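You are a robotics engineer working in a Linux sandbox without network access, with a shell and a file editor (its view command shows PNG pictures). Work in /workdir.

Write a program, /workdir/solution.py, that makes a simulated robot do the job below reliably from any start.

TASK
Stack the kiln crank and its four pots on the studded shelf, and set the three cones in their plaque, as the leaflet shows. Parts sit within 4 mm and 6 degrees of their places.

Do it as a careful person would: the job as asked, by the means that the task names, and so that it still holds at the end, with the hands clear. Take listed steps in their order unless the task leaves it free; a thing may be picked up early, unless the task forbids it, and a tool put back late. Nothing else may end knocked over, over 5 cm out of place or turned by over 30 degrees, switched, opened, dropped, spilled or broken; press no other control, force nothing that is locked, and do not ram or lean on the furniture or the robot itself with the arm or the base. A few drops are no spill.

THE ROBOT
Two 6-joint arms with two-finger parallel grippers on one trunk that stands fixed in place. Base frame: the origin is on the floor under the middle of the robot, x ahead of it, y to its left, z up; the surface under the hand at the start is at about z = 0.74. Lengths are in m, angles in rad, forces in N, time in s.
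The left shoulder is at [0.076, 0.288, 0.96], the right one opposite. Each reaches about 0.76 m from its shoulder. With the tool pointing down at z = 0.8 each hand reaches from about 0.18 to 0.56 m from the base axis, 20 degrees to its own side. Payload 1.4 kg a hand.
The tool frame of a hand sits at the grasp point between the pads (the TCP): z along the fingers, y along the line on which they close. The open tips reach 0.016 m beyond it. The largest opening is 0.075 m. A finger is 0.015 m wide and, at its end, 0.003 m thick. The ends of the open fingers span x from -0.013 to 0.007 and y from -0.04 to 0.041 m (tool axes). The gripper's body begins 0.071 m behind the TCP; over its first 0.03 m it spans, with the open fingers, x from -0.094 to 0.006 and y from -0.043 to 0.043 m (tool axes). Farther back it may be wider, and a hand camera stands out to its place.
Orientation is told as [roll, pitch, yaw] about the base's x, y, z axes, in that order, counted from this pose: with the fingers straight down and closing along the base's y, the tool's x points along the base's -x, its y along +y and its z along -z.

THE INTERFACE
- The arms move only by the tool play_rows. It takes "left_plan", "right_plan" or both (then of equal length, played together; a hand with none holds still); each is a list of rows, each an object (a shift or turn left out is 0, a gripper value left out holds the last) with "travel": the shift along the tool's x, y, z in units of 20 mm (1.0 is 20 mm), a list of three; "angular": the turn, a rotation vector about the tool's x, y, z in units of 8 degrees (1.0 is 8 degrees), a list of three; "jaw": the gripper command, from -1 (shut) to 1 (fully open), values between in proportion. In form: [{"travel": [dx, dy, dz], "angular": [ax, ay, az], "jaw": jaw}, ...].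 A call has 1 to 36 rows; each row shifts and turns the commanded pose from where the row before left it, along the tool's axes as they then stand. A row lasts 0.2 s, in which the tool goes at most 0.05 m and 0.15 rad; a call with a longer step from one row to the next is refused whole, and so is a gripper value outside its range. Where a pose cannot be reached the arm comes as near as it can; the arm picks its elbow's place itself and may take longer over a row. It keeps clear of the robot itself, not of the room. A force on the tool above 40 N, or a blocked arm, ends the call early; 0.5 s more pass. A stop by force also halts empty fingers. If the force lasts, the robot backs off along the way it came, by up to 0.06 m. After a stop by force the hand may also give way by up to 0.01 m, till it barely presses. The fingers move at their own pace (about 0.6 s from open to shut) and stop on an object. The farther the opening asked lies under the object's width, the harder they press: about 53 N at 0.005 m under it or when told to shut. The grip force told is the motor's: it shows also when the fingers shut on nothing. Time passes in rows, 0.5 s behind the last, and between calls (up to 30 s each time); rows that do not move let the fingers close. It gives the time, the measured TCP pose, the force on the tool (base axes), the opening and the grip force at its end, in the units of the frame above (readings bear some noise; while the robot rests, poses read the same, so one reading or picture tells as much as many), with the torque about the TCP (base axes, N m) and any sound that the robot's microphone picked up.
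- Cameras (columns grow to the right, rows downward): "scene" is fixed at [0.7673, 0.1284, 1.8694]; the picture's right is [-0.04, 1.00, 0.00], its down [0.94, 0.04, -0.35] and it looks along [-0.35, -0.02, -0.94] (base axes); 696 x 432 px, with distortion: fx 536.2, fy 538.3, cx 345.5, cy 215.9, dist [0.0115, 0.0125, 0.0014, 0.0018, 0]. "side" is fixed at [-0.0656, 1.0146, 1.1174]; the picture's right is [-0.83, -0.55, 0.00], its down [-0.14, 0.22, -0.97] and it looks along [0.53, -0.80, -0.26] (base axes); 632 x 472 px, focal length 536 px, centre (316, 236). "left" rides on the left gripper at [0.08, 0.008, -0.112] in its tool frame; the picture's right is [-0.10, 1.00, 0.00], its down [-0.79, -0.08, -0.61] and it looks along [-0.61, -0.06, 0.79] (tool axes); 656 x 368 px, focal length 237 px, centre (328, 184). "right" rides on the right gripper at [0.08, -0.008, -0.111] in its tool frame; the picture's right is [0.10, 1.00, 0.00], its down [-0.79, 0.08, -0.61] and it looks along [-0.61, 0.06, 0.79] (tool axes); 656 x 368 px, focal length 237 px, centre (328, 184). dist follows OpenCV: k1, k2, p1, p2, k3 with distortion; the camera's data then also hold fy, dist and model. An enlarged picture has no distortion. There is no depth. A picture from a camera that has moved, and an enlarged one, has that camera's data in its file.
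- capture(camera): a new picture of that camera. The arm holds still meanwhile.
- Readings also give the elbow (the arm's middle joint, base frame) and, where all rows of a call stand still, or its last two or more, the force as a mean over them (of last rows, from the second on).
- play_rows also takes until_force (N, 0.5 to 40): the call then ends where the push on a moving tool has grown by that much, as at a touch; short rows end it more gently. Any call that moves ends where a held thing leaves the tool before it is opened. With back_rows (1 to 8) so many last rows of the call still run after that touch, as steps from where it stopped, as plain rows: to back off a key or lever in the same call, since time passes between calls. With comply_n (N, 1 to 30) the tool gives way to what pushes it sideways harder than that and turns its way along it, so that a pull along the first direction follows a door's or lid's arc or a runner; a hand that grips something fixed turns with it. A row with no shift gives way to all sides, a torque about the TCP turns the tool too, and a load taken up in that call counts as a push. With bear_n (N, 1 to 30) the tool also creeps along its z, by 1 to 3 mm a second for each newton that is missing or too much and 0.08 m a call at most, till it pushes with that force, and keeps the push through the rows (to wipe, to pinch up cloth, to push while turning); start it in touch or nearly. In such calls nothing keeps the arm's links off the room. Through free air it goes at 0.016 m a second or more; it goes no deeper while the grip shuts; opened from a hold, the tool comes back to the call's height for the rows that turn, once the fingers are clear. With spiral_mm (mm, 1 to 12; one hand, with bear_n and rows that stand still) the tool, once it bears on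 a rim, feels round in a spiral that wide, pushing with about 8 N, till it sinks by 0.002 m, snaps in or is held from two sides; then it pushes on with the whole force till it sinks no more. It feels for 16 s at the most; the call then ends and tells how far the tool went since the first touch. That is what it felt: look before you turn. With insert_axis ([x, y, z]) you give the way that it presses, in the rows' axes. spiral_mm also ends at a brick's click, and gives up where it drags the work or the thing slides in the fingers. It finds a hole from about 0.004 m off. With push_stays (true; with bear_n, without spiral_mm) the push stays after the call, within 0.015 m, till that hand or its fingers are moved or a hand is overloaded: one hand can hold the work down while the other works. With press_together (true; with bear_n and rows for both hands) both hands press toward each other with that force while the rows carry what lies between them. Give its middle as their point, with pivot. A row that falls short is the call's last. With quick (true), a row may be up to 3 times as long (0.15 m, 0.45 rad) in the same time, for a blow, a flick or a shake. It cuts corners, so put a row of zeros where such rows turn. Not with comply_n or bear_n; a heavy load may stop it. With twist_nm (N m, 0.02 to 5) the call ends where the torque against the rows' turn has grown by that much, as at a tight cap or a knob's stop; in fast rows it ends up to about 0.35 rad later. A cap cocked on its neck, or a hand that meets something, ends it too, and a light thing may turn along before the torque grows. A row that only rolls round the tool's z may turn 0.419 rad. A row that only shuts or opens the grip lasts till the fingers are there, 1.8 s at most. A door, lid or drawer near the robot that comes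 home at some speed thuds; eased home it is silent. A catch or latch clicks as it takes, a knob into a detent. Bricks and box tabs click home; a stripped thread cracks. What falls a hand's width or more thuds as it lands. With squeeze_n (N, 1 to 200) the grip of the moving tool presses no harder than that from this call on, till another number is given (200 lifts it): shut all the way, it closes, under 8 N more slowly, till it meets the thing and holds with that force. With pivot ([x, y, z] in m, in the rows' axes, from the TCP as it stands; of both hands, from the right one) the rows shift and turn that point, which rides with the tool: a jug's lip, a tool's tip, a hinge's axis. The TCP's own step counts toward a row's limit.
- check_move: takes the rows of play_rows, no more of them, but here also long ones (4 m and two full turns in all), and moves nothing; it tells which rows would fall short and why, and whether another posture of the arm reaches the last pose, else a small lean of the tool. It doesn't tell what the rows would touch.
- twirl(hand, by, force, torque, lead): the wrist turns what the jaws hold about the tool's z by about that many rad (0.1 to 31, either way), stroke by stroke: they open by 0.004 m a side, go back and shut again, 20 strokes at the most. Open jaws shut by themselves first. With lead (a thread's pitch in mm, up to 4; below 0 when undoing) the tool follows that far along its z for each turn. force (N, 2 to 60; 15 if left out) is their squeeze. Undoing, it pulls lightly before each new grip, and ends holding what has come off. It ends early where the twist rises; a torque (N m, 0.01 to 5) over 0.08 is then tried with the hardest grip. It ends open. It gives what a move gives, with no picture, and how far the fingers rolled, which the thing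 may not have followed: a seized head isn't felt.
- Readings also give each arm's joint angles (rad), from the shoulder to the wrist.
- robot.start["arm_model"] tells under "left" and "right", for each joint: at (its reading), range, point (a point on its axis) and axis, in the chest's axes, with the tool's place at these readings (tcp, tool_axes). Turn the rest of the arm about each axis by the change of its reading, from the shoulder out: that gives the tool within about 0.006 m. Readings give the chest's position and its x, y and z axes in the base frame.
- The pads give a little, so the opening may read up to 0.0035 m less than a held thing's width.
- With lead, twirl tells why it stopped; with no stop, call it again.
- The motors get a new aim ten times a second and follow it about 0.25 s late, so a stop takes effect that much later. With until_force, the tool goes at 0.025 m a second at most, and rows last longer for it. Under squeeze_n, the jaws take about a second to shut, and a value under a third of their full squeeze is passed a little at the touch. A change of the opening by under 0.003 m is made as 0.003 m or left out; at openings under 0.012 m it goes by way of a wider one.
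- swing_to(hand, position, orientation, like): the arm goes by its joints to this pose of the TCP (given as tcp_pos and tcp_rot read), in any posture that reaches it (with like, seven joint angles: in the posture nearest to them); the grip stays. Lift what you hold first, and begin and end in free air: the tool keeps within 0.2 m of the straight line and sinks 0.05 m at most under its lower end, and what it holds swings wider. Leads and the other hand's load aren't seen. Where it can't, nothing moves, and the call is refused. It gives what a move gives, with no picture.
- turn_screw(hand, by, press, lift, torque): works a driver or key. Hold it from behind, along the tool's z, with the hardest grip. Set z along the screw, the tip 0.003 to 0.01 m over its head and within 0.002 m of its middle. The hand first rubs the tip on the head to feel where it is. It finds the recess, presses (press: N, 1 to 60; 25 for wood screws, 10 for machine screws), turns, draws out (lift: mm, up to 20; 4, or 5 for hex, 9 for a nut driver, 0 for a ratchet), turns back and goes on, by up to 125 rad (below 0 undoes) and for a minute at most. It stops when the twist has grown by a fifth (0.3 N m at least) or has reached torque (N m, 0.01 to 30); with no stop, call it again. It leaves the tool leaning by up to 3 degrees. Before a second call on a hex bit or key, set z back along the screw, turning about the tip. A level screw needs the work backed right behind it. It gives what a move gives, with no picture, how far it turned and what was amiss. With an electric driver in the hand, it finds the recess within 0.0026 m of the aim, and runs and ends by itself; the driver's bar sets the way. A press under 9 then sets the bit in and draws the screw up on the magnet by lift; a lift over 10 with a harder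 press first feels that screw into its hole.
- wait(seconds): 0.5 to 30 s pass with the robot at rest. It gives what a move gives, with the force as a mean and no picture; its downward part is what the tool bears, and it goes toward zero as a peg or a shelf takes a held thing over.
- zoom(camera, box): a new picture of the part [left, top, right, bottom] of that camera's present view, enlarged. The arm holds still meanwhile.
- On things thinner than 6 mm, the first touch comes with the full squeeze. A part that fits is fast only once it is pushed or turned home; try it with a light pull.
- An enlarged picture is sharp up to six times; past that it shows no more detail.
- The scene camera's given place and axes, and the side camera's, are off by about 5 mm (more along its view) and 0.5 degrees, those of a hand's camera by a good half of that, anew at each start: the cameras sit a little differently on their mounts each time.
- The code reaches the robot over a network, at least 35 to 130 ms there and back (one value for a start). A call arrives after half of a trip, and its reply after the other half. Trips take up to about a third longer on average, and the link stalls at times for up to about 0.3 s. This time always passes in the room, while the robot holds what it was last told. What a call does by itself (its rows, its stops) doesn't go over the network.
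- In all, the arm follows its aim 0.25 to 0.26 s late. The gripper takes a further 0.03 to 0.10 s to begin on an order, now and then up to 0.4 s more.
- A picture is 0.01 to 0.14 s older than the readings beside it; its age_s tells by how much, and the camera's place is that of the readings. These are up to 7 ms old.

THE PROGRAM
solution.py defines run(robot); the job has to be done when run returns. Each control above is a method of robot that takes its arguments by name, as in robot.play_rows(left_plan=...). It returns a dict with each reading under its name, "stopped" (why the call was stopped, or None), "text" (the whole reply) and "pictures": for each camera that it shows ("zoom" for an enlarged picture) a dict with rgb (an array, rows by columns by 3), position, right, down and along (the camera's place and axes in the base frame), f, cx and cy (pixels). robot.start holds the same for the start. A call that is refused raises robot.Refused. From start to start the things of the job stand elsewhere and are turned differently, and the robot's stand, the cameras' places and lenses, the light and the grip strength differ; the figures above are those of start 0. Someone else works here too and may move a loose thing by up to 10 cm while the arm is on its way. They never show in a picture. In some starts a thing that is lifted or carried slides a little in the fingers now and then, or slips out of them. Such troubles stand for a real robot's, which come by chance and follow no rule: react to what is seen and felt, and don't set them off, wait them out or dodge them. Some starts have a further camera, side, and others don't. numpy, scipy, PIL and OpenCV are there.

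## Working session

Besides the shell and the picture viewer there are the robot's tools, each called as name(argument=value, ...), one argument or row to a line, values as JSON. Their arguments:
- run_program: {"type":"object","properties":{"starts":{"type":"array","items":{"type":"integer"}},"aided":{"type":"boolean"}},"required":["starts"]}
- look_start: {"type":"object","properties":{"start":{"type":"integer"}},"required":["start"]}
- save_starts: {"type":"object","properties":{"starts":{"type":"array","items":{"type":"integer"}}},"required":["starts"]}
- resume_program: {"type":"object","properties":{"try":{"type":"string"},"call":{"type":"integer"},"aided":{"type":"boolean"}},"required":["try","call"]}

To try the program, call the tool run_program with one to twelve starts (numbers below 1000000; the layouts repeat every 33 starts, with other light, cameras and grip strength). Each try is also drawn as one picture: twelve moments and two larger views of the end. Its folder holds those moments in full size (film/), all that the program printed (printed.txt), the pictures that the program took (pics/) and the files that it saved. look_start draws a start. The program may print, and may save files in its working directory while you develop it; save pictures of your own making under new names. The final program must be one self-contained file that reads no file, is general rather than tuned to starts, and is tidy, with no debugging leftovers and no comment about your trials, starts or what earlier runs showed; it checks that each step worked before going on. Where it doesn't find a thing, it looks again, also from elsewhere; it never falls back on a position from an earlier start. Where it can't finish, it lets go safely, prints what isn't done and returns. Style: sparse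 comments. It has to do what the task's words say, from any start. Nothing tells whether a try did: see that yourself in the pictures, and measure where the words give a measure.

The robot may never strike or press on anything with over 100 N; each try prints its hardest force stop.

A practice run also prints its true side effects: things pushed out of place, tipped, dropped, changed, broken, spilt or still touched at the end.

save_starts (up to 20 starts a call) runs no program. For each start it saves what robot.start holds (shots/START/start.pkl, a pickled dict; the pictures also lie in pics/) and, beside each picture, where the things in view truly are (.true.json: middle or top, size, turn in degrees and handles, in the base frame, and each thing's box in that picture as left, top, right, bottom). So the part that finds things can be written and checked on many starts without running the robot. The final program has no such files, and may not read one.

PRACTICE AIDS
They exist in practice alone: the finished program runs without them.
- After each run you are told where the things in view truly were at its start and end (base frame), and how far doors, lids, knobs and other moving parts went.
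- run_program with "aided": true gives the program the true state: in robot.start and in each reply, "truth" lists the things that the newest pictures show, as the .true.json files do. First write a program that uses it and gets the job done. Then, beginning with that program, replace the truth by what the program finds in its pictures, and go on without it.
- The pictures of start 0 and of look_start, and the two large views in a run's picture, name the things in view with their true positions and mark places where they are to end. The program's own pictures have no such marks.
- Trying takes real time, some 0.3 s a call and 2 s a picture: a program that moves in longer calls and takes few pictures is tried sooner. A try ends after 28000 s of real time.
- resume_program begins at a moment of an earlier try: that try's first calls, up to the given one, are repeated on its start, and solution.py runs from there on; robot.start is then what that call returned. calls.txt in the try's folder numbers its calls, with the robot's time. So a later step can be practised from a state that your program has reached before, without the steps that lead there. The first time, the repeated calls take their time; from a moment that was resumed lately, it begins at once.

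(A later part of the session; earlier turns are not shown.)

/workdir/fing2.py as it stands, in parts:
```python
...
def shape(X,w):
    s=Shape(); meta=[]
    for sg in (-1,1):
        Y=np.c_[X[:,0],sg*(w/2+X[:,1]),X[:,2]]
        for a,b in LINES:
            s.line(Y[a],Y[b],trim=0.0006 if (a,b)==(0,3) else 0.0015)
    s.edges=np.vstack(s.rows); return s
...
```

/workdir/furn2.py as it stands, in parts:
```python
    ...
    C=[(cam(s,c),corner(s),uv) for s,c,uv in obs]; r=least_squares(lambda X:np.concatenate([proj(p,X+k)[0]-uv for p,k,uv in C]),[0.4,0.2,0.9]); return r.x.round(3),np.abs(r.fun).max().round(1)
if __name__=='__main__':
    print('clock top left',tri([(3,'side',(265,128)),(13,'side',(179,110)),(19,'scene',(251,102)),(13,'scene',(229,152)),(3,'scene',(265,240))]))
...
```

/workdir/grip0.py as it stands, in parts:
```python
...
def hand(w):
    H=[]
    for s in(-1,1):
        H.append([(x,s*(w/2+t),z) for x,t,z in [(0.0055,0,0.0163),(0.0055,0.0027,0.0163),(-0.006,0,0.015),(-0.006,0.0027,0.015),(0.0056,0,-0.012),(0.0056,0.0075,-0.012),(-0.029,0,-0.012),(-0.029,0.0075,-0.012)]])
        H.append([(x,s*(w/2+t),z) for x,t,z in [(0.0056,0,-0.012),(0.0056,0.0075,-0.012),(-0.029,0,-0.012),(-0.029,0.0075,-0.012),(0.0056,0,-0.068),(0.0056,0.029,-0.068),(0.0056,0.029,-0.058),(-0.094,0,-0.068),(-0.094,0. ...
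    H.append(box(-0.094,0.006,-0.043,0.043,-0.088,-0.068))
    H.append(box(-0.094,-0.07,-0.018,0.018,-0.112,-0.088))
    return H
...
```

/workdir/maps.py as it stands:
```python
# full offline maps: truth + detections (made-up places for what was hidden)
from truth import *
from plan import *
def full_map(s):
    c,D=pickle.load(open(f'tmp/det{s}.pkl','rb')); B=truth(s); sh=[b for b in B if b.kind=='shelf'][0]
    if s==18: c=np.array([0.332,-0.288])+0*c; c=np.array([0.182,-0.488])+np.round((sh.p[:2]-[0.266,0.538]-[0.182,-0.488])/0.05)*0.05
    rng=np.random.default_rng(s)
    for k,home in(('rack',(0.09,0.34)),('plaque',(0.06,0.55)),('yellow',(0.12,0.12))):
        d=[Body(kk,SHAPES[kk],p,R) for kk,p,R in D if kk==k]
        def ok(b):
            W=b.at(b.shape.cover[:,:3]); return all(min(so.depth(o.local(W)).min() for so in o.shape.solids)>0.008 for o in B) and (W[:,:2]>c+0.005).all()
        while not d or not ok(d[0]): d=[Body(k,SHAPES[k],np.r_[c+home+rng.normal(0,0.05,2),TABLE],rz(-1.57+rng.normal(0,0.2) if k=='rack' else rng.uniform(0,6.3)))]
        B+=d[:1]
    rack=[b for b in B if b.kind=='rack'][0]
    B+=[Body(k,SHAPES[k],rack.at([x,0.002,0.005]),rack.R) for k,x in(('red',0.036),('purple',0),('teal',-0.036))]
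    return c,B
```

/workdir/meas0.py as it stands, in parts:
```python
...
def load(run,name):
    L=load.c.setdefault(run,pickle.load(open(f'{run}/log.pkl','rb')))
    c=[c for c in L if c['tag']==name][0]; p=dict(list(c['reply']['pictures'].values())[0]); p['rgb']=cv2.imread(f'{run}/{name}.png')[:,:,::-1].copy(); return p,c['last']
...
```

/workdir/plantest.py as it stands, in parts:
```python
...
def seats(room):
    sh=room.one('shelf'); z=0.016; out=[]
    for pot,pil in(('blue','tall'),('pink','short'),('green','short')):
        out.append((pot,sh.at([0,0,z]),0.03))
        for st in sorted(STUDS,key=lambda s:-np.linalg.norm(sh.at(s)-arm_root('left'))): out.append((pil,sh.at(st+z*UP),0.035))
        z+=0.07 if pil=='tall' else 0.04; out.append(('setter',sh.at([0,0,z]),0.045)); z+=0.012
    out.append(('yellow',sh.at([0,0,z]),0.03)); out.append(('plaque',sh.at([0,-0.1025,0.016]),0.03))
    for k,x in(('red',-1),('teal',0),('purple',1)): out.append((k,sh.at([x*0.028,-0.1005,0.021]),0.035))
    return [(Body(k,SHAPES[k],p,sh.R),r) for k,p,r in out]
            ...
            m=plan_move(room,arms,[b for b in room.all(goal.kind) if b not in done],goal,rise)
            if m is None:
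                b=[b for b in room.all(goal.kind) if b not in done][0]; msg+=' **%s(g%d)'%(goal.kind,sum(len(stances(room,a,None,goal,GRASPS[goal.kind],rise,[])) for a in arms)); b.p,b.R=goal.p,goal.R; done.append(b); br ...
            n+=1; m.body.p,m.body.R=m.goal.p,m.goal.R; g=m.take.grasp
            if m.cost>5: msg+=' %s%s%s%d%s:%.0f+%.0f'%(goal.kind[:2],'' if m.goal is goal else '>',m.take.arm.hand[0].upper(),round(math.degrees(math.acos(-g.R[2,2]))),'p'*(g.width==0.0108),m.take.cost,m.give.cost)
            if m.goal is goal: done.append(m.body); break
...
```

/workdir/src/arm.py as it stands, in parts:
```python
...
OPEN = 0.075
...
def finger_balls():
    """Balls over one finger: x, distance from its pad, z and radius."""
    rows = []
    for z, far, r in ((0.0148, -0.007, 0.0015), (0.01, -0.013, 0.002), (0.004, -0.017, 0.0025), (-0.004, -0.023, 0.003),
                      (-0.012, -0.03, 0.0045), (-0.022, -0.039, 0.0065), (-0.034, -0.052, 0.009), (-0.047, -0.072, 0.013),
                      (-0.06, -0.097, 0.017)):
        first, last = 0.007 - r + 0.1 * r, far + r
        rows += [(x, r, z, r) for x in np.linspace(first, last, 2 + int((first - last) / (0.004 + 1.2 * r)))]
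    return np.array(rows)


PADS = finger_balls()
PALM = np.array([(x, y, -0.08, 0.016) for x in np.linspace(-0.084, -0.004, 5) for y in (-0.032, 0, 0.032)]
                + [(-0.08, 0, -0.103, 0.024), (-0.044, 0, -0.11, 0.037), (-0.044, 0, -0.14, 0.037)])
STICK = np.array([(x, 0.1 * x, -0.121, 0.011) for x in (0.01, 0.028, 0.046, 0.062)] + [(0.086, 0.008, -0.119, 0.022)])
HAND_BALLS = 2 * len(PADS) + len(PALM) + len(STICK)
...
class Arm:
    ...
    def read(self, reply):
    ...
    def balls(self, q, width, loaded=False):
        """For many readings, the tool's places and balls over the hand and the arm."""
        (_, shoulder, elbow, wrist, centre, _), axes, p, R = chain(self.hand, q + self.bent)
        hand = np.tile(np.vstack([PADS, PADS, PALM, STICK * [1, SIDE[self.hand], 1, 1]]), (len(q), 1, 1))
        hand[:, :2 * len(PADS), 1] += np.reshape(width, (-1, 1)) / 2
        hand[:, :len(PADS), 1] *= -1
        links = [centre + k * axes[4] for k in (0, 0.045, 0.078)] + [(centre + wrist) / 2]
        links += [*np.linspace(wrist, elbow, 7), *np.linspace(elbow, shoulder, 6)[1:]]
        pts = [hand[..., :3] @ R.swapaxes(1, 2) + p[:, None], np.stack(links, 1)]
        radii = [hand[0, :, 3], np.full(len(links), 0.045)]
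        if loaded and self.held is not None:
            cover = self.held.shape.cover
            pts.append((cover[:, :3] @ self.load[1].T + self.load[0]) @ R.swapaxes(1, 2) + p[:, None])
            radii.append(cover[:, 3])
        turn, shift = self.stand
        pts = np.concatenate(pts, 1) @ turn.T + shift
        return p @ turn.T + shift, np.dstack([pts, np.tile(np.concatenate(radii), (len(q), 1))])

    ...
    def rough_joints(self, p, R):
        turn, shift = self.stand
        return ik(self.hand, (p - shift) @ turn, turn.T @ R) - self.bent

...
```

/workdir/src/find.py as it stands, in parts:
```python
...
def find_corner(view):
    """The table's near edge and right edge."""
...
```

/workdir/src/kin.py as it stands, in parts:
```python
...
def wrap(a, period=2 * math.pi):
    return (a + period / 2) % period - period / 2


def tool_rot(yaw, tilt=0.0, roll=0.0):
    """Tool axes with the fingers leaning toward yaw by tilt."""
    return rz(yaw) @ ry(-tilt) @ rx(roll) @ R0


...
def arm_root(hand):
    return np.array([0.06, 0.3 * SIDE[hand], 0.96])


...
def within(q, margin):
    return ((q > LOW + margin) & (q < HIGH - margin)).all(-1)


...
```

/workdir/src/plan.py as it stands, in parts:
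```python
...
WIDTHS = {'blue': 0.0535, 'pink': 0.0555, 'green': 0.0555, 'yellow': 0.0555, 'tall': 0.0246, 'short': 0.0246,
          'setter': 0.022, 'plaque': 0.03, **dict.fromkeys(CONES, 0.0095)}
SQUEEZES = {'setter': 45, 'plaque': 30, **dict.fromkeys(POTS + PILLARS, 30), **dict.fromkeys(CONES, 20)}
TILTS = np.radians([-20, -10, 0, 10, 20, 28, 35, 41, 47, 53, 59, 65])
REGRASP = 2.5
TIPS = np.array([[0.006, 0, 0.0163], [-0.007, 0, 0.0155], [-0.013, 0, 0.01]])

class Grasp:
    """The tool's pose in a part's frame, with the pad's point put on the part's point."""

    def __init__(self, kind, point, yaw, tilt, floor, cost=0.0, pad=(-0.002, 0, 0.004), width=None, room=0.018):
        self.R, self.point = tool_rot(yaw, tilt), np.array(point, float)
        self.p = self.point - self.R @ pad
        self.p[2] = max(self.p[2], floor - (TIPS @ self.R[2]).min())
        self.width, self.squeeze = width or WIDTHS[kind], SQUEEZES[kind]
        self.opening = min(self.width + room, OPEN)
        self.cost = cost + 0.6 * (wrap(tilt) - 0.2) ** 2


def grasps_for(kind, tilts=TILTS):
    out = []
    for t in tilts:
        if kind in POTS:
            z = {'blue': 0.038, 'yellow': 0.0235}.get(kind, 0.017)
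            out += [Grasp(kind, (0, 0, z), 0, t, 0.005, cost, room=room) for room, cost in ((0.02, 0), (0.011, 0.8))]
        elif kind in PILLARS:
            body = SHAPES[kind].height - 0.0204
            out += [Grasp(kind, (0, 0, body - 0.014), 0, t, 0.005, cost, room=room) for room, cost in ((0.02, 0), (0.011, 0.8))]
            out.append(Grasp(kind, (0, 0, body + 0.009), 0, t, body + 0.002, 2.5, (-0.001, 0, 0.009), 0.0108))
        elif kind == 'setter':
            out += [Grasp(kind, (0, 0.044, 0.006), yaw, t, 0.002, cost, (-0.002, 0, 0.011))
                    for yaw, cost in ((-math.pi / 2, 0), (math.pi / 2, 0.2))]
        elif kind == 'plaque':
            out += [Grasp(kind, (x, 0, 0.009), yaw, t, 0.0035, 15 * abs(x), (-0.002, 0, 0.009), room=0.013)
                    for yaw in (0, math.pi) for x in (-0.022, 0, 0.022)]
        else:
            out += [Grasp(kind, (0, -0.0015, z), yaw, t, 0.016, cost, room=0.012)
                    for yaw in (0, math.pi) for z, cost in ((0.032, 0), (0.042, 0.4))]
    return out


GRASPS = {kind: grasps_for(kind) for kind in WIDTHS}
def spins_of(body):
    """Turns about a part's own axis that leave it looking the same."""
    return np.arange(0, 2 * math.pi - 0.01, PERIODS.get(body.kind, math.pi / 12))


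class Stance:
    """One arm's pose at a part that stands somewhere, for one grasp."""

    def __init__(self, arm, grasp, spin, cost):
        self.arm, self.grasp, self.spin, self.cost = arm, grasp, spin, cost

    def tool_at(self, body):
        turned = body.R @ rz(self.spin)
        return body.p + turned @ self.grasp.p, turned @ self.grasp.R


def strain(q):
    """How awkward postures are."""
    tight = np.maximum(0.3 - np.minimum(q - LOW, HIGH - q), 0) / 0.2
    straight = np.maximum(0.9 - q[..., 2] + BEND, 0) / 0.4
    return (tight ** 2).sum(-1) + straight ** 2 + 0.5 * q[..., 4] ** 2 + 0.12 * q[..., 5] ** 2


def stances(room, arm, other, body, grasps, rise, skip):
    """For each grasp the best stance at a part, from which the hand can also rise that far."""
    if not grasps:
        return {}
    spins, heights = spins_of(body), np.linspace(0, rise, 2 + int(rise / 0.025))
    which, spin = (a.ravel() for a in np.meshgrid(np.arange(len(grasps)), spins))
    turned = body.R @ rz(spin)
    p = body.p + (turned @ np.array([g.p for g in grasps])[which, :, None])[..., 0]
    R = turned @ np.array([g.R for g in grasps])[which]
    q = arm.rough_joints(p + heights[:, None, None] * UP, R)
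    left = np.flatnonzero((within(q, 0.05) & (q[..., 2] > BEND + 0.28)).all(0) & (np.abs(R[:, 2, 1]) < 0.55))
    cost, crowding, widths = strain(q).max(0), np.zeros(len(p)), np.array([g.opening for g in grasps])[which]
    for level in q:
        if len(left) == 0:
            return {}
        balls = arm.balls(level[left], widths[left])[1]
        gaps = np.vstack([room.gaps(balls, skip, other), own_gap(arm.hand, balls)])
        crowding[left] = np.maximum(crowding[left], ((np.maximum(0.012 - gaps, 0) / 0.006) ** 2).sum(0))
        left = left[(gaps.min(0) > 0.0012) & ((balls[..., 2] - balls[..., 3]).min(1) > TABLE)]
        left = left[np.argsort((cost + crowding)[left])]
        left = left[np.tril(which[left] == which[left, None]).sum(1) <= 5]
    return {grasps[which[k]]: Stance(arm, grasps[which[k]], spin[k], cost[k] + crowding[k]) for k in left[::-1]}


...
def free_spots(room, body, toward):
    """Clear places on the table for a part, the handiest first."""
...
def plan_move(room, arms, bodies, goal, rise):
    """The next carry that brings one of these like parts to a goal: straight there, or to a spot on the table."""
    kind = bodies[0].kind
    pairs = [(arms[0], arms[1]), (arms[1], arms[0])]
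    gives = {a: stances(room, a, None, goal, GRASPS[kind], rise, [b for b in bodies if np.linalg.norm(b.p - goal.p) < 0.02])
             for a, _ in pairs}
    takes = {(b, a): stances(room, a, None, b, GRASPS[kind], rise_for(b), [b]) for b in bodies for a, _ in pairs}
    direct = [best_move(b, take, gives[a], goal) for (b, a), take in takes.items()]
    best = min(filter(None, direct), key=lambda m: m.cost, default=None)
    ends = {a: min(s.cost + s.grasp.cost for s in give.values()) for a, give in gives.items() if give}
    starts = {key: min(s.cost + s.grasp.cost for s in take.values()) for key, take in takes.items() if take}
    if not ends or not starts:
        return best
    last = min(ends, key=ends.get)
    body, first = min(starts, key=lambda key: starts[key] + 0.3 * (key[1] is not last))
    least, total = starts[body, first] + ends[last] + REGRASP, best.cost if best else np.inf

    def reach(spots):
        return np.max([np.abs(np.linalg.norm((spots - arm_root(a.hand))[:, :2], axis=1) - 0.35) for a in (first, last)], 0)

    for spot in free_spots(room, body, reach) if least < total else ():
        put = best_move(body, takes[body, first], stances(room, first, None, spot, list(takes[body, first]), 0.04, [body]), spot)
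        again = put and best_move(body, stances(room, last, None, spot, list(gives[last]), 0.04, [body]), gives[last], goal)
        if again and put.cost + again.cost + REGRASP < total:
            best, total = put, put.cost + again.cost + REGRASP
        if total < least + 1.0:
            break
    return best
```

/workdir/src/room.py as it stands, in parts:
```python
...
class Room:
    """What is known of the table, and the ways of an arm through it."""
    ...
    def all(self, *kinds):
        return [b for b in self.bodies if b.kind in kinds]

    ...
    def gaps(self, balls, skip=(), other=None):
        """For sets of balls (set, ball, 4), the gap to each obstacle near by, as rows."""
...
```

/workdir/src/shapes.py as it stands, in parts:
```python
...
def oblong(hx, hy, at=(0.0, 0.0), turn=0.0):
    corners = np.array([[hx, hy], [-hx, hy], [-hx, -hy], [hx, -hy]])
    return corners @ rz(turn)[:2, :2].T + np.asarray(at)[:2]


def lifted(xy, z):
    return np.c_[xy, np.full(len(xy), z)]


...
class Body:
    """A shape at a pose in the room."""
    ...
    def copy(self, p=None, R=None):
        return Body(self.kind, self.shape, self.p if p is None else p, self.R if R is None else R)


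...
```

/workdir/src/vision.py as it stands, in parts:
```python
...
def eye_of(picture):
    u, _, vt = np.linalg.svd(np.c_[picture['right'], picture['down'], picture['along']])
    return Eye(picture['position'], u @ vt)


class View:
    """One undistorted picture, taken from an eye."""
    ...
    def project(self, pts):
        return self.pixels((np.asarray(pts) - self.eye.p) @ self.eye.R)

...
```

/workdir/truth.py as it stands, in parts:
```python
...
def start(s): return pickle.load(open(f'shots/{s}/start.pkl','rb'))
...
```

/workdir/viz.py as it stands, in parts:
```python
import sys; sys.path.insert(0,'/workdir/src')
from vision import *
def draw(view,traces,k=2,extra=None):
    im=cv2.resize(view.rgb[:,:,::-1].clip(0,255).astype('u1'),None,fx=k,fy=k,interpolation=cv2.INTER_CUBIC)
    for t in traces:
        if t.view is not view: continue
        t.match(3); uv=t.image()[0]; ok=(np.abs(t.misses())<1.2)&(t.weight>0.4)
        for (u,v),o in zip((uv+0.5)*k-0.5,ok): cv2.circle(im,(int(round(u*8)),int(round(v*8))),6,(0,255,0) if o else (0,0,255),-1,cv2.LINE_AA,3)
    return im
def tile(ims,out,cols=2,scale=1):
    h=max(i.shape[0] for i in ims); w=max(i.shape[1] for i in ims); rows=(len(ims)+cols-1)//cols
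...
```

View /workdir/tmp/m.png

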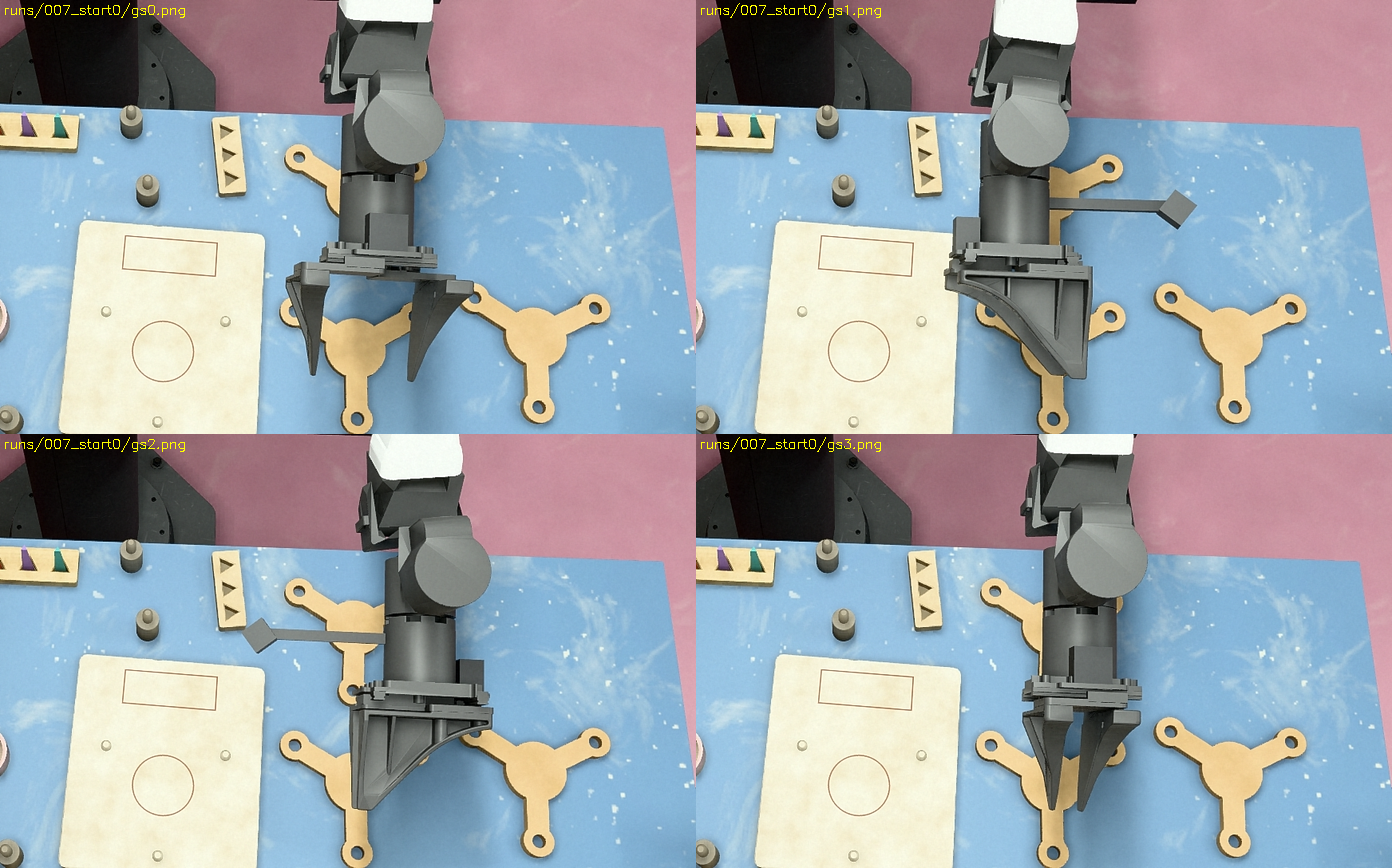

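```bash
cd /workdir; python - <<'E'
import re
p='src/arm.py'; s=open(p).read()
s=s.replace("""(-0.012, -0.03, 0.0045), (-0.022, -0.039, 0.0065), (-0.034, -0.052, 0.009), (-0.047, -0.072, 0.013),
                      (-0.06, -0.097, 0.017)):""","""(-0.012, -0.03, 0.004), (-0.022, -0.039, 0.006), (-0.034, -0.052, 0.009), (-0.047, -0.072, 0.012),
                      (-0.061, -0.097, 0.0145)):""")
s=s.replace("for y in (-0.032, 0, 0.032)]","for y in (-0.029, 0, 0.029)]")
s=s.replace("(-0.044, 0, -0.11, 0.037), (-0.044, 0, -0.14, 0.037)","(-0.044, 0, -0.11, 0.034), (-0.044, 0, -0.135, 0.034)")
s=s.replace("radii = [hand[0, :, 3], np.full(len(links), 0.045)]","radii = [hand[0, :, 3], np.r_[0.038, 0.038, 0.038, np.full(len(links) - 3, 0.045)]]")
open(p,'w').write(s)
p='src/plan.py'; s=open(p).read()
s=s.replace("self.opening = min(self.width + room, OPEN)","self.opening, self.release = min(self.width + room, OPEN), self.width + 0.009")
s=s.replace("def stances(room, arm, other, body, grasps, rise, skip):","def stances(room, arm, body, grasps, rise, skip, giving=False):")
s=s.replace("np.array([g.opening for g in grasps])[which]","np.array([g.release if giving else g.opening for g in grasps])[which]")
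s=s.replace("room.gaps(balls, skip, other)","room.gaps(balls, skip)")
s=s.replace("stances(room, a, None, goal, GRASPS[kind], rise, [b for b in bodies if np.linalg.norm(b.p - goal.p) < 0.02])","stances(room, a, goal, GRASPS[kind], rise, [b for b in bodies if np.linalg.norm(b.p - goal.p) < 0.02], True)")
s=s.replace("stances(room, a, None, b,","stances(room, a, b,").replace("stances(room, first, None, spot, list(takes[body, first]), 0.04, [body])","stances(room, first, spot, list(takes[body, first]), 0.04, [body], True)").replace("stances(room, last, None, spot","stances(room, last, spot")
s=s.replace("for yaw in (0, math.pi) for x in (-0.022, 0, 0.022)]","for yaw in (0, math.pi) for x in (-0.028, -0.014, 0, 0.014, 0.028)]")
s=s.replace("[-20, -10, 0,","[-40, -30, -20, -10, 0,")
open(p,'w').write(s)
p='plantest.py'; s=open(p).read()
s=s.replace("stances(room,a,None,goal,GRASPS[goal.kind],rise,[])","stances(room,a,goal,GRASPS[goal.kind],rise,[],True)")
open(p,'w').write(s)
E
export OMP_NUM_THREADS=1; (python plantest.py $(seq 0 16) > tmp/a.txt &  python plantest.py $(seq 17 32) > tmp/b.txt; wait); cat tmp/a.txt tmp/b.txt
```

```text
0 21 2s  plL30:1+7
1 20 2s  plL30:1+6
2 23 2s  plL30:0+11
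3 20 2s  plL10:1+7
4 20 2s  plL30:0+6
5 21 3s  plL30:0+6
6 21 2s  plL47:1+4 teL35:0+5 puL59:0+5
7 20 2s  **plaque(g16)
8 21 2s  plL30:2+7
9 22 2s  plL30:0+6
10 21 2s  plL10:0+8
11 23 2s  plL30:0+6
12 20 2s  plL30:0+6
13 22 2s  shL65p:0+3 **setter(g7) plL30:1+8
14 23 2s  plL30:0+7
15 20 2s  plL10:3+7
16 22 2s  plL30:0+6
17 20 2s  plL20:0+8
18 22 3s  plL47:0+9
19 21 2s 
20 20 2s  plL30:0+7
21 23 2s  plL30:0+8
22 20 2s  plL30:0+6
23 23 2s  plL30:1+7
24 21 2s  plL30:0+6
25 20 2s  plL30:0+6
26 21 2s  pl>L10:5+0
27 21 2s  plL30:0+6
28 24 2s  plL30:1+7
29 21 2s  plL30:0+6
30 23 2s  plL30:1+7
31 20 2s  plL30:2+6
32 22 2s  plL30:0+8
```

```bash
cd /workdir; cat > mapdraw.py <<'E'
from maps import *
def topdown(B,c,extra=(),k=700):
    im=np.full((int(0.8*k),int(1.3*k),3),255,np.uint8)
    P=lambda p:np.c_[(0.8-p[:,1])*k,(0.82-p[:,0])*k].astype(np.int32)
    cv2.polylines(im,[P(np.array([c,c+[0.42,0],c+[0.42,1.08],c+[0,1.08]]))],True,(200,100,0))
    for h in SIDE: cv2.circle(im,tuple(P(arm_root(h)[None])[0]),8,(0,0,0),-1)
    for b in B:
        for s in b.shape.solids: cv2.polylines(im,[cv2.convexHull(P(b.at(s.corners)))],True,(0,0,160) if b.kind in('plaque','rack','yellow') else (0,0,0))
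        cv2.putText(im,b.kind[:2],tuple(P(b.p[None])[0]+[8,0]),0,0.35,(0,120,0))
    return im
if __name__=='__main__':
    tile([topdown(*full_map(int(s))[::-1]) for s in sys.argv[1:]],'tmp/m.png',2)
E
python mapdraw.py 7 13
```

```text
(no output)
```

View /workdir/tmp/m.png

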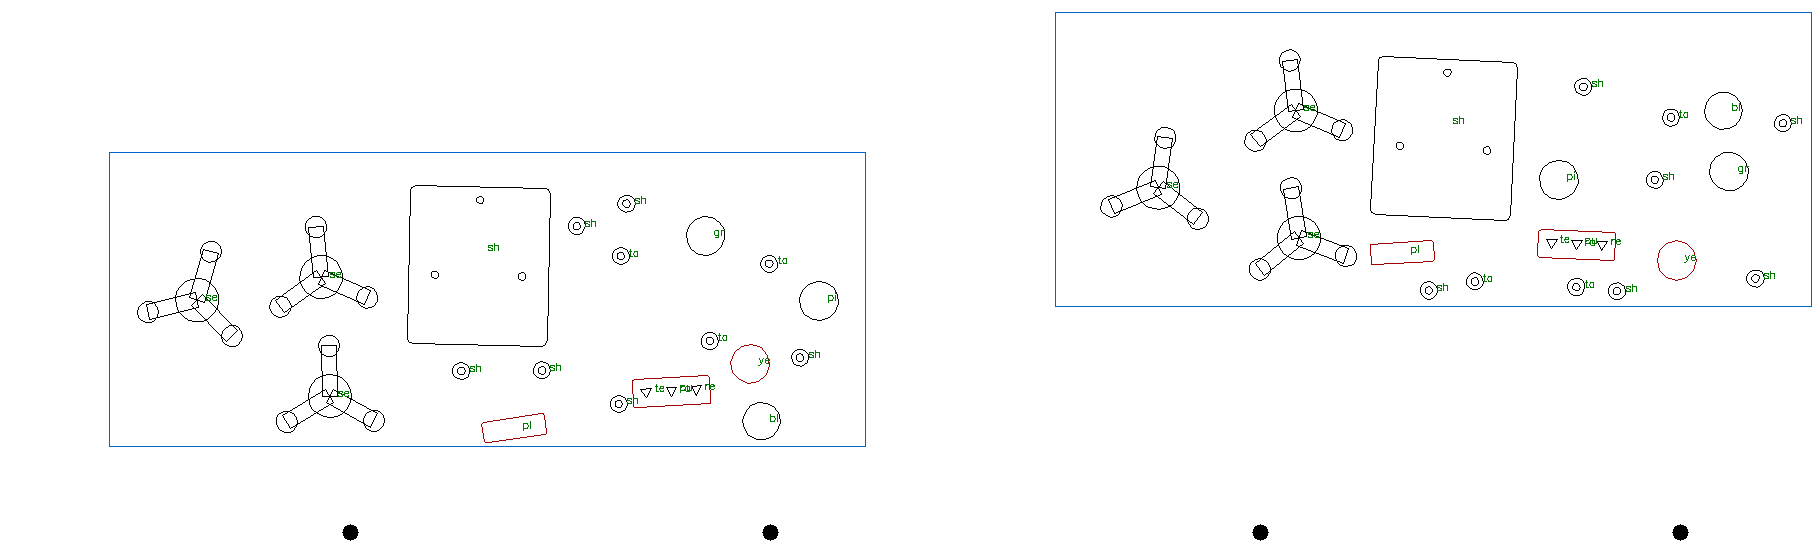

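```bash
cd /workdir; cat > dbg1.py <<'E'
from maps import *
import plan
for s,kind in((13,'setter'),(7,'plaque')):
    class Rb: start=start(s)
    arms=[Arm(Rb,'left'),Arm(Rb,'right')]; c,B=full_map(s); room=Room(c); room.bodies=[b for b in B if b.kind in(kind,'shelf')]
    print([ (k,p.round(3)) for k,p,R in pickle.load(open(f'tmp/det{s}.pkl','rb'))[1] if k==kind])
    for b in room.all(kind):
        for a in arms:
            st=stances(room,a,b,GRASPS[kind],0.03,[b])
            print(s,b.p.round(3),round(math.degrees(b.yaw)),a.hand,[(round(math.degrees(math.atan2(np.hypot(*g.R[:2,2]),-g.R[2,2]))*np.sign(-g.R[2,0])),round(math.degrees(math.atan2(g.R[1,1],g.R[0,1]))),g.point[0],round(x.cost,1)) for g,x in st.items()][:14])
E
python dbg1.py | sed 's/np.float64//g'
```

```text
[('setter', array([0.48 , 0.244, 0.74 ])), ('setter', array([0.662, 0.249, 0.74 ])), ('setter', array([0.552, 0.445, 0.74 ]))]
13 [0.48  0.244 0.74 ] -81 left [(41, 180, (0.0), (0.0)), (35, 180, (0.0), (0.0)), (47, 0, (0.0), (0.3)), (28, 180, (0.0), (0.0)), (41, 0, (0.0), (0.3)), (0, 180, (0.0), (0.3)), (35, 0, (0.0), (0.2)), (20, 180, (0.0), (0.0)), (28, 0, (0.0), (0.2)), (-30, 180, (0.0), (0.4)), (10, 180, (0.0), (0.0)), (20, 0, (0.0), (0.1)), (-20, 180, (0.0), (0.3)), (-10, 180, (0.0), (0.3))]
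13 [0.48  0.244 0.74 ] -81 right [(41, 0, (0.0), (1.1)), (47, 0, (0.0), (0.2))]
13 [0.662 0.249 0.74 ] -83 left [(47, 0, (0.0), (3.2)), (47, 180, (0.0), (3.0)), (41, 180, (0.0), (0.9)), (35, 0, (0.0), (0.8)), (41, 0, (0.0), (0.4))]
13 [0.662 0.249 0.74 ] -83 right []
13 [0.552 0.445 0.74 ] 22 left [(41, 0, (0.0), (0.2)), (47, 0, (0.0), (3.1)), (35, 180, (0.0), (0.0)), (-20, 0, (0.0), (2.4)), (35, 0, (0.0), (0.1)), (-20, 180, (0.0), (1.9)), (28, 180, (0.0), (0.0)), (28, 0, (0.0), (0.1)), (-10, 0, (0.0), (1.4)), (-10, 180, (0.0), (1.3)), (20, 180, (0.0), (0.7)), (20, 0, (0.0), (0.1)), (0, 0, (0.0), (0.8)), (10, 180, (0.0), (1.0))]
13 [0.552 0.445 0.74 ] 22 right []
[('plaque', array([0.208, 0.065, 0.74 ]))]
7 [0.208 0.065 0.74 ] 99 left []
7 [0.208 0.065 0.74 ] 99 right []
```

```bash
cd /workdir; python - <<'E'
p='src/plan.py'; s=open(p).read()
old=s[s.index('class Grasp:'):s.index('def grasps_for')]
new='''class Grasp:
    """The tool's pose in a part's frame, with the pad's point put on the part's point.

    A hand that leans sideways to take a part rights it between the pads, so it gives it without that lean."""

    def __init__(self, kind, point, yaw, tilt, floor, cost=0.0, pad=(-0.002, 0, 0.004), width=None, room=0.018, lean=0.0):
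        R, self.point = tool_rot(yaw, tilt), np.array(point, float)
        p = self.point - R @ pad
        p[2] = max(p[2], floor - (TIPS @ R[2]).min())
        turn = exp(lean * rz(yaw)[:, 0])
        self.poses = [(self.point + turn @ (p - self.point) + 0.018 * abs(lean) * UP, turn @ R), (p, R)]
        self.width, self.squeeze = width or WIDTHS[kind], SQUEEZES[kind]
        self.openings = [min(self.width + room, OPEN), self.width + 0.009]
        self.cost = cost + 0.6 * (wrap(tilt) - 0.2) ** 2 + 15 * abs(lean)


'''
s=s.replace(old,new)
s=s.replace("(-0.002, 0, 0.009), room=0.013)\n                    for yaw in (0, math.pi) for x in (-0.028, -0.014, 0, 0.014, 0.028)]","(-0.002, 0, 0.009), room=0.013, lean=lean)\n                    for yaw in (0, math.pi) for x in (-0.028, -0.014, 0, 0.014, 0.028) for lean in (0, -0.22, 0.22)]")
old=s[s.index('class Stance:'):s.index('def strain')]
new='''class Stance:
    """One arm's pose at a part that stands somewhere, for one grasp."""

    def __init__(self, arm, grasp, p, R, cost):
        self.arm, self.grasp, self.p, self.R, self.cost = arm, grasp, p, R, cost

    def tool_at(self, body):
        return body.at(self.p), body.R @ self.R


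'''
s=s.replace(old,new)
s=s.replace("""    turned = body.R @ rz(spin)
    p = body.p + (turned @ np.array([g.p for g in grasps])[which, :, None])[..., 0]
    R = turned @ np.array([g.R for g in grasps])[which]
""","""    places, axes = (np.array([g.poses[giving][k] for g in grasps])[which] for k in (0, 1))
    places, axes = (rz(spin) @ places[..., None])[..., 0], rz(spin) @ axes
    p, R = body.at(places), body.R @ axes
""")
s=s.replace("g.release if giving else g.opening","g.openings[giving]")
s=s.replace("Stance(arm, grasps[which[k]], spin[k], cost[k] + crowding[k])","Stance(arm, grasps[which[k]], places[k], axes[k], cost[k] + crowding[k])")
open(p,'w').write(s)
p='plantest.py'; s=open(p).read()
s=s.replace("-g.R[2,2]","-g.poses[1][1][2,2]")
s=s.replace("            if m is None:\n","            if m is None:\n                pickle.dump((s,goal.p,goal.R,[(b.kind,b.p,b.R,b in done) for b in B]),open('tmp/fail.pkl','wb'))\n")
open(p,'w').write(s)
E
python plantest.py 7 13
cat > dbg1.py <<'E'
from maps import *
s,gp,gR,L=pickle.load(open('tmp/fail.pkl','rb'))
class Rb: start=start(s)
arms=[Arm(Rb,'left'),Arm(Rb,'right')]; c,_=full_map(s); room=Room(c); room.bodies=[Body(k,SHAPES[k],p,R) for k,p,R,d in L]
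b=[x for x,l in zip(room.bodies,L) if x.kind=='setter' and not l[3]][0]; goal=b.copy(gp,gR); print(b.p,gp)
def show(st): return [(GRASPS['setter'].index(g)//2,GRASPS['setter'].index(g)%2,round(float(x.cost),1)) for g,x in st.items()]
for a in arms:
    print(a.hand,show(stances(room,a,b,GRASPS['setter'],0.03,[b])),show(stances(room,a,goal,GRASPS['setter'],0.045,[],True)))
print([x.p for x in free_spots(room,b,lambda p:p[:,0])])
E
python dbg1.py
```

```text
7 22 3s  plL30:0+6
13 22 3s  shL65p:0+3 **setter(g7) plL30:1+8
[0.6621 0.2488 0.74  ] [0.6442 0.0358 0.93  ]
left [(9, 1, 0.9), (8, 0, 0.8), (9, 0, 0.4), (10, 0, 0.3), (10, 1, 0.1)] [(11, 0, 2.3), (13, 1, 0.8), (12, 0, 0.8), (13, 0, 0.6)]
right [] [(11, 0, 2.4), (12, 0, 0.6), (13, 0, 0.4)]
[array([0.4945, 0.362 , 0.74  ]), array([0.4945, 0.3995, 0.74  ]), array([0.4945, 0.4495, 0.74  ]), array([0.4945, 0.3245, 0.74  ]), array([0.4945, 0.287 , 0.74  ]), array([0.5195, 0.4245, 0.74  ]), array([0.5195, 0.4745, 0.74  ]), array([0.5195, 0.262 , 0.74  ]), array([0.532, 0.362, 0.74 ]), array([0.532 , 0.3245, 0.74  ]), array([0.5445, 0.3995, 0.74  ]), array([0.5445, 0.4495, 0.74  ]), array([0.5445, 0.287 , 0.74  ]), array([0.5695, 0.3495, 0.74  ])]
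```

```bash
cd /workdir; sed -i 's/28, 35, 41, 47, 53, 59, 65\]/28, 35, 41, 46, 50, 54, 59, 65]/; s/q\[..., 2\] > BEND + 0.28/q[..., 2] > BEND + 0.22/' src/plan.py; sed -i 's/(0.086, 0.008, -0.119, 0.022)/(0.086, 0.008, -0.119, 0.018)/' src/arm.py; sed -i "s/sh.at(\[0,0,z\]),0.045/sh.at([0,0,z]),0.032/" plantest.py; sed -i 's/m.cost>5/m.cost>4 and goal.kind!="plaque"/' plantest.py; export OMP_NUM_THREADS=1; (python plantest.py $(seq 0 16) > tmp/a.txt &  python plantest.py $(seq 17 32) > tmp/b.txt; wait); cat tmp/a.txt tmp/b.txt | tr '\n' '|'
```

```text
0 21 3s |1 20 2s |2 22 2s |3 20 2s |4 20 2s |5 21 3s |6 21 2s  teL35:0+5 puL59:0+5|7 22 3s |8 21 3s |9 22 2s |10 20 2s |11 23 2s |12 20 2s |13 22 3s  shL65p:0+2 **setter(g7)|14 23 3s |15 20 3s |16 22 3s |17 20 3s |18 22 3s |19 21 2s |20 21 2s  teL35:2+2|21 22 2s  piL54:2+1|22 20 2s |23 22 2s |24 21 3s |25 20 3s |26 21 3s |27 21 2s |28 22 2s |29 21 3s |30 22 3s |31 20 2s |32 21 2s  grR54:0+4|
```

```bash
cd /workdir; sed -i 's/0.045,\[\],True/0.032,[],True/' dbg1.py; cat >> dbg1.py <<'E'
a=arms[0]
for g in GRASPS['setter'][18:26:2]:
    for spin in spins_of(goal):
        p,R=g.poses[1]; P=goal.at(rz(spin)@p); RR=goal.R@rz(spin)@R
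        for h in(0,0.032):
            q=a.rough_joints(P+h*UP,RR)
            if np.isfinite(q).all():
                bl=a.balls(q[None],0.03)[1]; print(round(math.degrees(math.acos(-R[2,2]))),round(spin),h,q.round(2),within(q,0.05),room.gaps(bl,[]).min().round(4))
E
python dbg1.py | grep -v array
```

```text
[0.6621 0.2488 0.74  ] [0.6442 0.0358 0.93  ]
left [(7, 0, 2.6), (9, 1, 0.9), (8, 0, 0.8), (9, 0, 0.4), (11, 0, 0.4), (10, 0, 0.3), (10, 1, 0.1), (11, 1, 0.0)] [(12, 0, 1.4), (13, 0, 0.6), (14, 0, 0.6), (14, 1, 0.6)]
right [] [(12, 0, 1.3), (13, 0, 0.4), (14, 0, 0.4)]
46 2 0 [-0.26  1.09  0.42  1.02 -0.57 -0.66] True 0.0102
50 2 0 [-0.24  0.95  0.73  0.8  -0.62 -0.64] True 0.0096
50 2 0.032 [-0.24  1.03  0.44  1.   -0.62 -0.64] True 0.02
54 2 0 [-0.23  0.87  0.91  0.63 -0.67 -0.61] True 0.0096
54 2 0.032 [-0.23  0.89  0.74  0.77 -0.67 -0.61] True 0.02
```

```bash
cd /workdir; python - <<'E'
p='src/plan.py'; s=open(p).read()
s=s.replace("""                    for yaw, cost in ((-math.pi / 2, 0), (math.pi / 2, 0.2))]
""","""                    for yaw, cost in ((-math.pi / 2, 0), (math.pi / 2, 0.2))]
            out.append(Grasp(kind, (0, RING, 0.006), -math.pi / 2, t, 0.002, 4, (-0.002, 0, 0.011), 0.0306))
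""")
open(p,'w').write(s)
E
python plantest.py 13 20 21 32; cat runs/008_start0/calls.txt | head -20; python - <<'E'
import pickle
s=pickle.load(open('/workdir/shots/3/start.pkl','rb'))
print(s.keys()); print({k:(v if k!='rgb' else v.shape) for k,v in s['pictures']['scene'].items()})
L=pickle.load(open('/workdir/runs/008_start0/log.pkl','rb'))
for l in L:
    if l['name']=='play_rows': print(l['reply']); break
for l in L:
    if l['name']=='zoom': print(l['kw'],l['reply']); break
for l in L:
    if l['name']=='capture': print(l['reply'].keys(),l['reply']['pictures']); break
E
```

```text
13 23 3s  shL65p:0+2 seL50:0+2
20 21 3s  teL35:2+2
21 22 3s  piL54:2+1
32 21 2s  grR54:0+4
1 0.1 s zoom
2 1.7 s zoom
3 2.2 s capture
4 3.8 s capture
5 6.8 s play_rows
6 6.8 s capture
7 10.9 s play_rows
8 11.0 s capture
9 13.9 s play_rows
10 15.0 s play_rows
11 15.1 s capture
12 16.1 s zoom
13 19.1 s play_rows
14 19.1 s capture
15 20.1 s zoom
16 23.3 s play_rows
17 25.0 s play_rows
18 25.1 s capture
19 25.8 s zoom
20 28.1 s play_rows
dict_keys(['stopped', 'text', 'time', 'left_tcp_pos', 'left_tcp_rot', 'left_force', 'left_wrist_torque', 'left_width', 'left_finger_force', 'left_joint angles', 'left_elbow', 'right_tcp_pos', 'right_tcp_rot', 'right_force', 'right_wrist_torque', 'right_width', 'right_finger_force', 'right_joint angles', 'right_elbow', 'chest position', 'chest axes', 'pictures', 'arm_model'])
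{'position': array([0.6138, 0.2711, 1.8954]), 'right': array([-0.8262,  0.5633,  0.    ]), 'down': array([ 0.5544,  0.8132, -0.177 ]), 'along': array([-0.0997, -0.1462, -0.9842]), 'f': 384.0, 'cx': 345.5, 'cy': 215.9, 'fy': 385.5, 'dist': array([0.0115, 0.0125, 0.0014, 0.0018, 0.    ]), 'model': 'radial', 'age_s': 0.094, 'rgb': (432, 696, 3)}
{'stopped': None, 'text': "time: 6.8\nleft_tcp_pos: [0.4245, 0.2505, 0.9015]\nleft_tcp_rot: [-0.019, -0.082, 0.623]\nleft_force: [1.0, 0.2, 1.4]\nleft_wrist_torque: [0.02, 0.03, -0.01]\nleft_width: 0.0749\nleft_finger_force: 0.2\nleft_joint angles: [0.075, 0.456, 0.0, 1.566, 1.047, 1.609, 0.696]\nleft_elbow: [0.196, 0.2902, 1.197]\nright_tcp_pos: [0.3548, -0.1737, 0.9576]\nright_tcp_rot: [0.005, 0.0, 0.0]\nright_force: [0.1, 0.8, 0.3]\nright_wrist_torque: [-0.01, -0.02, 0.01]\nright_width: 0.0749\nright_finger_force: 0.0\nright_joint angles: [0.354, 0.344, 0.0, 1.51, 1.286, 1.567, 0.354]\nright_elbow: [0.1619, -0.262, 1.209]\nleft joints allow a turn about the tool's z of: [2.793, -1.396]\nchest position: [-0.0, -0.0001, 0.9598]\nchest axes: [[1.0, 0.0, 0.0], [0.0, 1.0, 0.0], [0.0, 0.0, 1.0]]", 'time': 6.8, 'left_tcp_pos': [0.4245, 0.2505, 0.9015], 'left_tcp_rot': [-0.019, -0.082, 0.623], 'left_force': [1.0, 0.2, 1.4], 'left_wrist_torque': [0.02, 0.03, -0.01], 'left_width': 0.0749, 'left_finger_force': 0.2, 'left_joint angles': [0.075, 0.456, 0.0, 1.566, 1.047, 1.609, 0.696], 'left_elbow': [0.196, 0.2902, 1.197], 'right_tcp_pos': [0.3548, -0.1737, 0.9576], 'right_tcp_rot': [0.005, 0.0, 0.0], 'right_force': [0.1, 0.8, 0.3], 'right_wrist_torque': [-0.01, -0.02, 0.01], 'right_width': 0.0749, 'right_finger_force': 0.0, 'right_joint angles': [0.354, 0.344, 0.0, 1.51, 1.286, 1.567, 0.354], 'right_elbow': [0.1619, -0.262, 1.209], "left joints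 allow a turn about the tool's z of": [2.793, -1.396], 'chest position': [-0.0, -0.0001, 0.9598], 'chest axes': [[1.0, 0.0, 0.0], [0.0, 1.0, 0.0], [0.0, 0.0, 1.0]], 'truth': [{'name': 'studded kiln shelf', 'centre': [0.537, 0.138, 0.752], 'size': [0.2, 0.226, 0.024], 'yaw': -92.0, 'tilt': 0, 'foot_top_z': [0.74, 0.764]}, {'name': 'blue sake cup', 'centre': [0.566, -0.202, 0.768], 'size': [0.054, 0.052, 0.056], 'yaw': -83.0, 'tilt': 0, 'foot_top_z': [0.74, 0.796]}, {'name': 'tall crank pillar', 'centre': [0.627, -0.199, 0.785], 'size': [0.025, 0.025, 0.09], 'yaw': 36.0, 'tilt': 0, 'foot_top_z': [0.74, 0.83]}, {'name': 'tall crank pillar', 'centre': [0.376, -0.079, 0.785], 'size': [0.025, 0.025, 0.09], 'yaw': 167.0, 'tilt': 0, 'foot_top_z': [0.74, 0.83]}, {'name': 'tall crank pillar', 'centre': [0.359, -0.138, 0.785], 'size': [0.025, 0.025, 0.09], 'yaw': -26.0, 'tilt': 0, 'foot_top_z': [0.74, 0.83]}, {'name': 'three-armed setter', 'centre': [0.394, 0.339, 0.746], 'size': [0.155, 0.138, 0.012], 'yaw': -93.0, 'tilt': 0, 'foot_top_z': [0.74, 0.752]}, {'name': 'pink ramekin', 'centre': [0.534, -0.054, 0.755], 'size': [0.056, 0.054, 0.03], 'yaw': -32.0, 'tilt': 0, 'foot_top_z': [0.74, 0.77]}, {'name': 'short crank pillar', 'centre': [0.306, 0.093, 0.77], 'size': [0.025, 0.025, 0.06], 'yaw': 108.0, 'tilt': 0, 'foot_top_z': [0.74, 0.8]}, {'name': 'short crank pillar', 'centre': [0.636, -0.016, 0.77], 'size': [0.025, 0.025, 0.06], 'yaw': 157.0, 'tilt': 0, 'foot_top_z': [0.74, 0.8]}, {'name': 'short crank pillar', 'centre': [0.468, -0.28, 0.77], 'size': [0.025, 0.025, 0.06], 'yaw': -80.0, 'tilt': 0, 'foot_top_z': [0.74, 0.8]}, {'name': 'three-armed setter', 'centre': [0.564, 0.336, 0.746], 'size': [0.155, 0.138, 0.012], 'yaw': -90.0, 'tilt': 0, 'foot_top_z': [0.74, 0.752]}, {'name':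 'green ramekin', 'centre': [0.358, -0.235, 0.755], 'size': [0.056, 0.054, 0.03], 'yaw': -145.0, 'tilt': 0, 'foot_top_z': [0.74, 0.77]}, {'name': 'short crank pillar', 'centre': [0.476, -0.144, 0.77], 'size': [0.025, 0.025, 0.06], 'yaw': -18.0, 'tilt': 0, 'foot_top_z': [0.74, 0.8]}, {'name': 'short crank pillar', 'centre': [0.386, 0.114, 0.77], 'size': [0.025, 0.025, 0.06], 'yaw': -47.0, 'tilt': 0, 'foot_top_z': [0.74, 0.8]}, {'name': 'short crank pillar', 'centre': [0.605, -0.118, 0.77], 'size': [0.025, 0.025, 0.06], 'yaw': -39.0, 'tilt': 0, 'foot_top_z': [0.74, 0.8]}, {'name': 'three-armed setter', 'centre': [0.518, 0.539, 0.746], 'size': [0.155, 0.138, 0.012], 'yaw': 27.0, 'tilt': 0, 'foot_top_z': [0.74, 0.752]}], 'pictures': {}}
{'camera': 'left', 'box': [164, 92, 492, 276]} {'stopped': None, 'text': '2.00 times; it has an f, cx and cy of its own', '2.00 times; it has an f, cx and cy of its own': '', 'truth': [{'name': 'studded kiln shelf', 'centre': [0.537, 0.138, 0.752], 'size': [0.2, 0.226, 0.024], 'yaw': -92.0, 'tilt': 0, 'foot_top_z': [0.74, 0.764]}, {'name': 'blue sake cup', 'centre': [0.566, -0.202, 0.768], 'size': [0.054, 0.052, 0.056], 'yaw': -83.0, 'tilt': 0, 'foot_top_z': [0.74, 0.796]}, {'name': 'tall crank pillar', 'centre': [0.627, -0.199, 0.785], 'size': [0.025, 0.025, 0.09], 'yaw': 36.0, 'tilt': 0, 'foot_top_z': [0.74, 0.83]}, {'name': 'tall crank pillar', 'centre': [0.376, -0.079, 0.785], 'size': [0.025, 0.025, 0.09], 'yaw': 167.0, 'tilt': 0, 'foot_top_z': [0.74, 0.83]}, {'name': 'tall crank pillar', 'centre': [0.359, -0.138, 0.785], 'size': [0.025, 0.025, 0.09], 'yaw': -26.0, 'tilt': 0, 'foot_top_z': [0.74, 0.83]}, {'name': 'three-armed setter', 'centre': [0.394, 0.339, 0.746], 'size': [0.155, 0.138, 0.012], 'yaw': -93.0, 'tilt': 0, 'foot_top_z': [0.74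, 0.752]}, {'name': 'pink ramekin', 'centre': [0.534, -0.054, 0.755], 'size': [0.056, 0.054, 0.03], 'yaw': -32.0, 'tilt': 0, 'foot_top_z': [0.74, 0.77]}, {'name': 'short crank pillar', 'centre': [0.306, 0.093, 0.77], 'size': [0.025, 0.025, 0.06], 'yaw': 108.0, 'tilt': 0, 'foot_top_z': [0.74, 0.8]}, {'name': 'short crank pillar', 'centre': [0.636, -0.016, 0.77], 'size': [0.025, 0.025, 0.06], 'yaw': 157.0, 'tilt': 0, 'foot_top_z': [0.74, 0.8]}, {'name': 'short crank pillar', 'centre': [0.468, -0.28, 0.77], 'size': [0.025, 0.025, 0.06], 'yaw': -80.0, 'tilt': 0, 'foot_top_z': [0.74, 0.8]}, {'name': 'three-armed setter', 'centre': [0.564, 0.336, 0.746], 'size': [0.155, 0.138, 0.012], 'yaw': -90.0, 'tilt': 0, 'foot_top_z': [0.74, 0.752]}, {'name': 'green ramekin', 'centre': [0.358, -0.235, 0.755], 'size': [0.056, 0.054, 0.03], 'yaw': -145.0, 'tilt': 0, 'foot_top_z': [0.74, 0.77]}, {'name': 'short crank pillar', 'centre': [0.476, -0.144, 0.77], 'size': [0.025, 0.025, 0.06], 'yaw': -18.0, 'tilt': 0, 'foot_top_z': [0.74, 0.8]}, {'name': 'short crank pillar', 'centre': [0.386, 0.114, 0.77], 'size': [0.025, 0.025, 0.06], 'yaw': -47.0, 'tilt': 0, 'foot_top_z': [0.74, 0.8]}, {'name': 'short crank pillar', 'centre': [0.605, -0.118, 0.77], 'size': [0.025, 0.025, 0.06], 'yaw': -39.0, 'tilt': 0, 'foot_top_z': [0.74, 0.8]}, {'name': 'three-armed setter', 'centre': [0.518, 0.539, 0.746], 'size': [0.155, 0.138, 0.012], 'yaw': 27.0, 'tilt': 0, 'foot_top_z': [0.74, 0.752]}], 'pictures': {'zoom': {'position': array([0.2434, 0.0875, 1.0707]), 'right': array([ 0.1003,  0.995 , -0.0068]), 'down': array([ 0.7879, -0.0753,  0.6113]), 'along': array([ 0.6076, -0.0667, -0.7914]), 'f': 474.6, 'cx': 328.0, 'cy': 184.0, 'age_s': 0.023}}}
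dict_keys(['stopped', 'text', 'taken', 'truth', 'pictures']) {'left': {'position': array([0.2434, 0.0875, 1.0707]), 'right': array([ 0.1003,  0.995 , -0.0068]), 'down': array([ 0.7879, -0.0753,  0.6113]), 'along': array([ 0.6076, -0.0667, -0.7914]), 'f': 237.3, 'cx': 328.0, 'cy': 184.0, 'age_s': 0.018}}
```

```bash
cd /workdir; ls runs/008_start0/pics | head -12; df -h . | tail -1; du -sh runs/008_start0; cat runs/008_start0/printed.txt | head; cat > dbg1.py <<'E'
from truth import *
from find import *
ims=[]
for s in (18,5,7,26):
    p=start(s)['pictures']['scene']; v=View(p,eye_of(p)); c=find_corner(v); im=p['rgb'][:,:,::-1].copy()
    cv2.polylines(im,[v.project(lifted(oblong(0.21,0.54,c+[0.21,0.54]),TABLE)).astype(np.int32)],True,(0,0,255)); ims.append(im); print(s,c,p['position'])
tile(ims,'tmp/m.png',2)
E
python dbg1.py
```

```text
000_left.json
000_left.png
000_right.json
000_right.png
000_scene.json
000_scene.png
000_side.json
000_side.png
001_zoom.json
001_zoom.png
002_zoom.json
002_zoom.png
/dev/vda        252G  1.8G   80G   3% /
24M	runs/008_start0
18 [ 0.312 -0.194] [0.0994 0.016  1.9293]
5 [ 0.196 -0.336] [-0.0585  0.1046  1.8725]
7 [ 0.186 -0.442] [0.204  0.0088 1.9307]
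26 [ 0.186 -0.354] [-0.1457  0.4341  2.1823]
```

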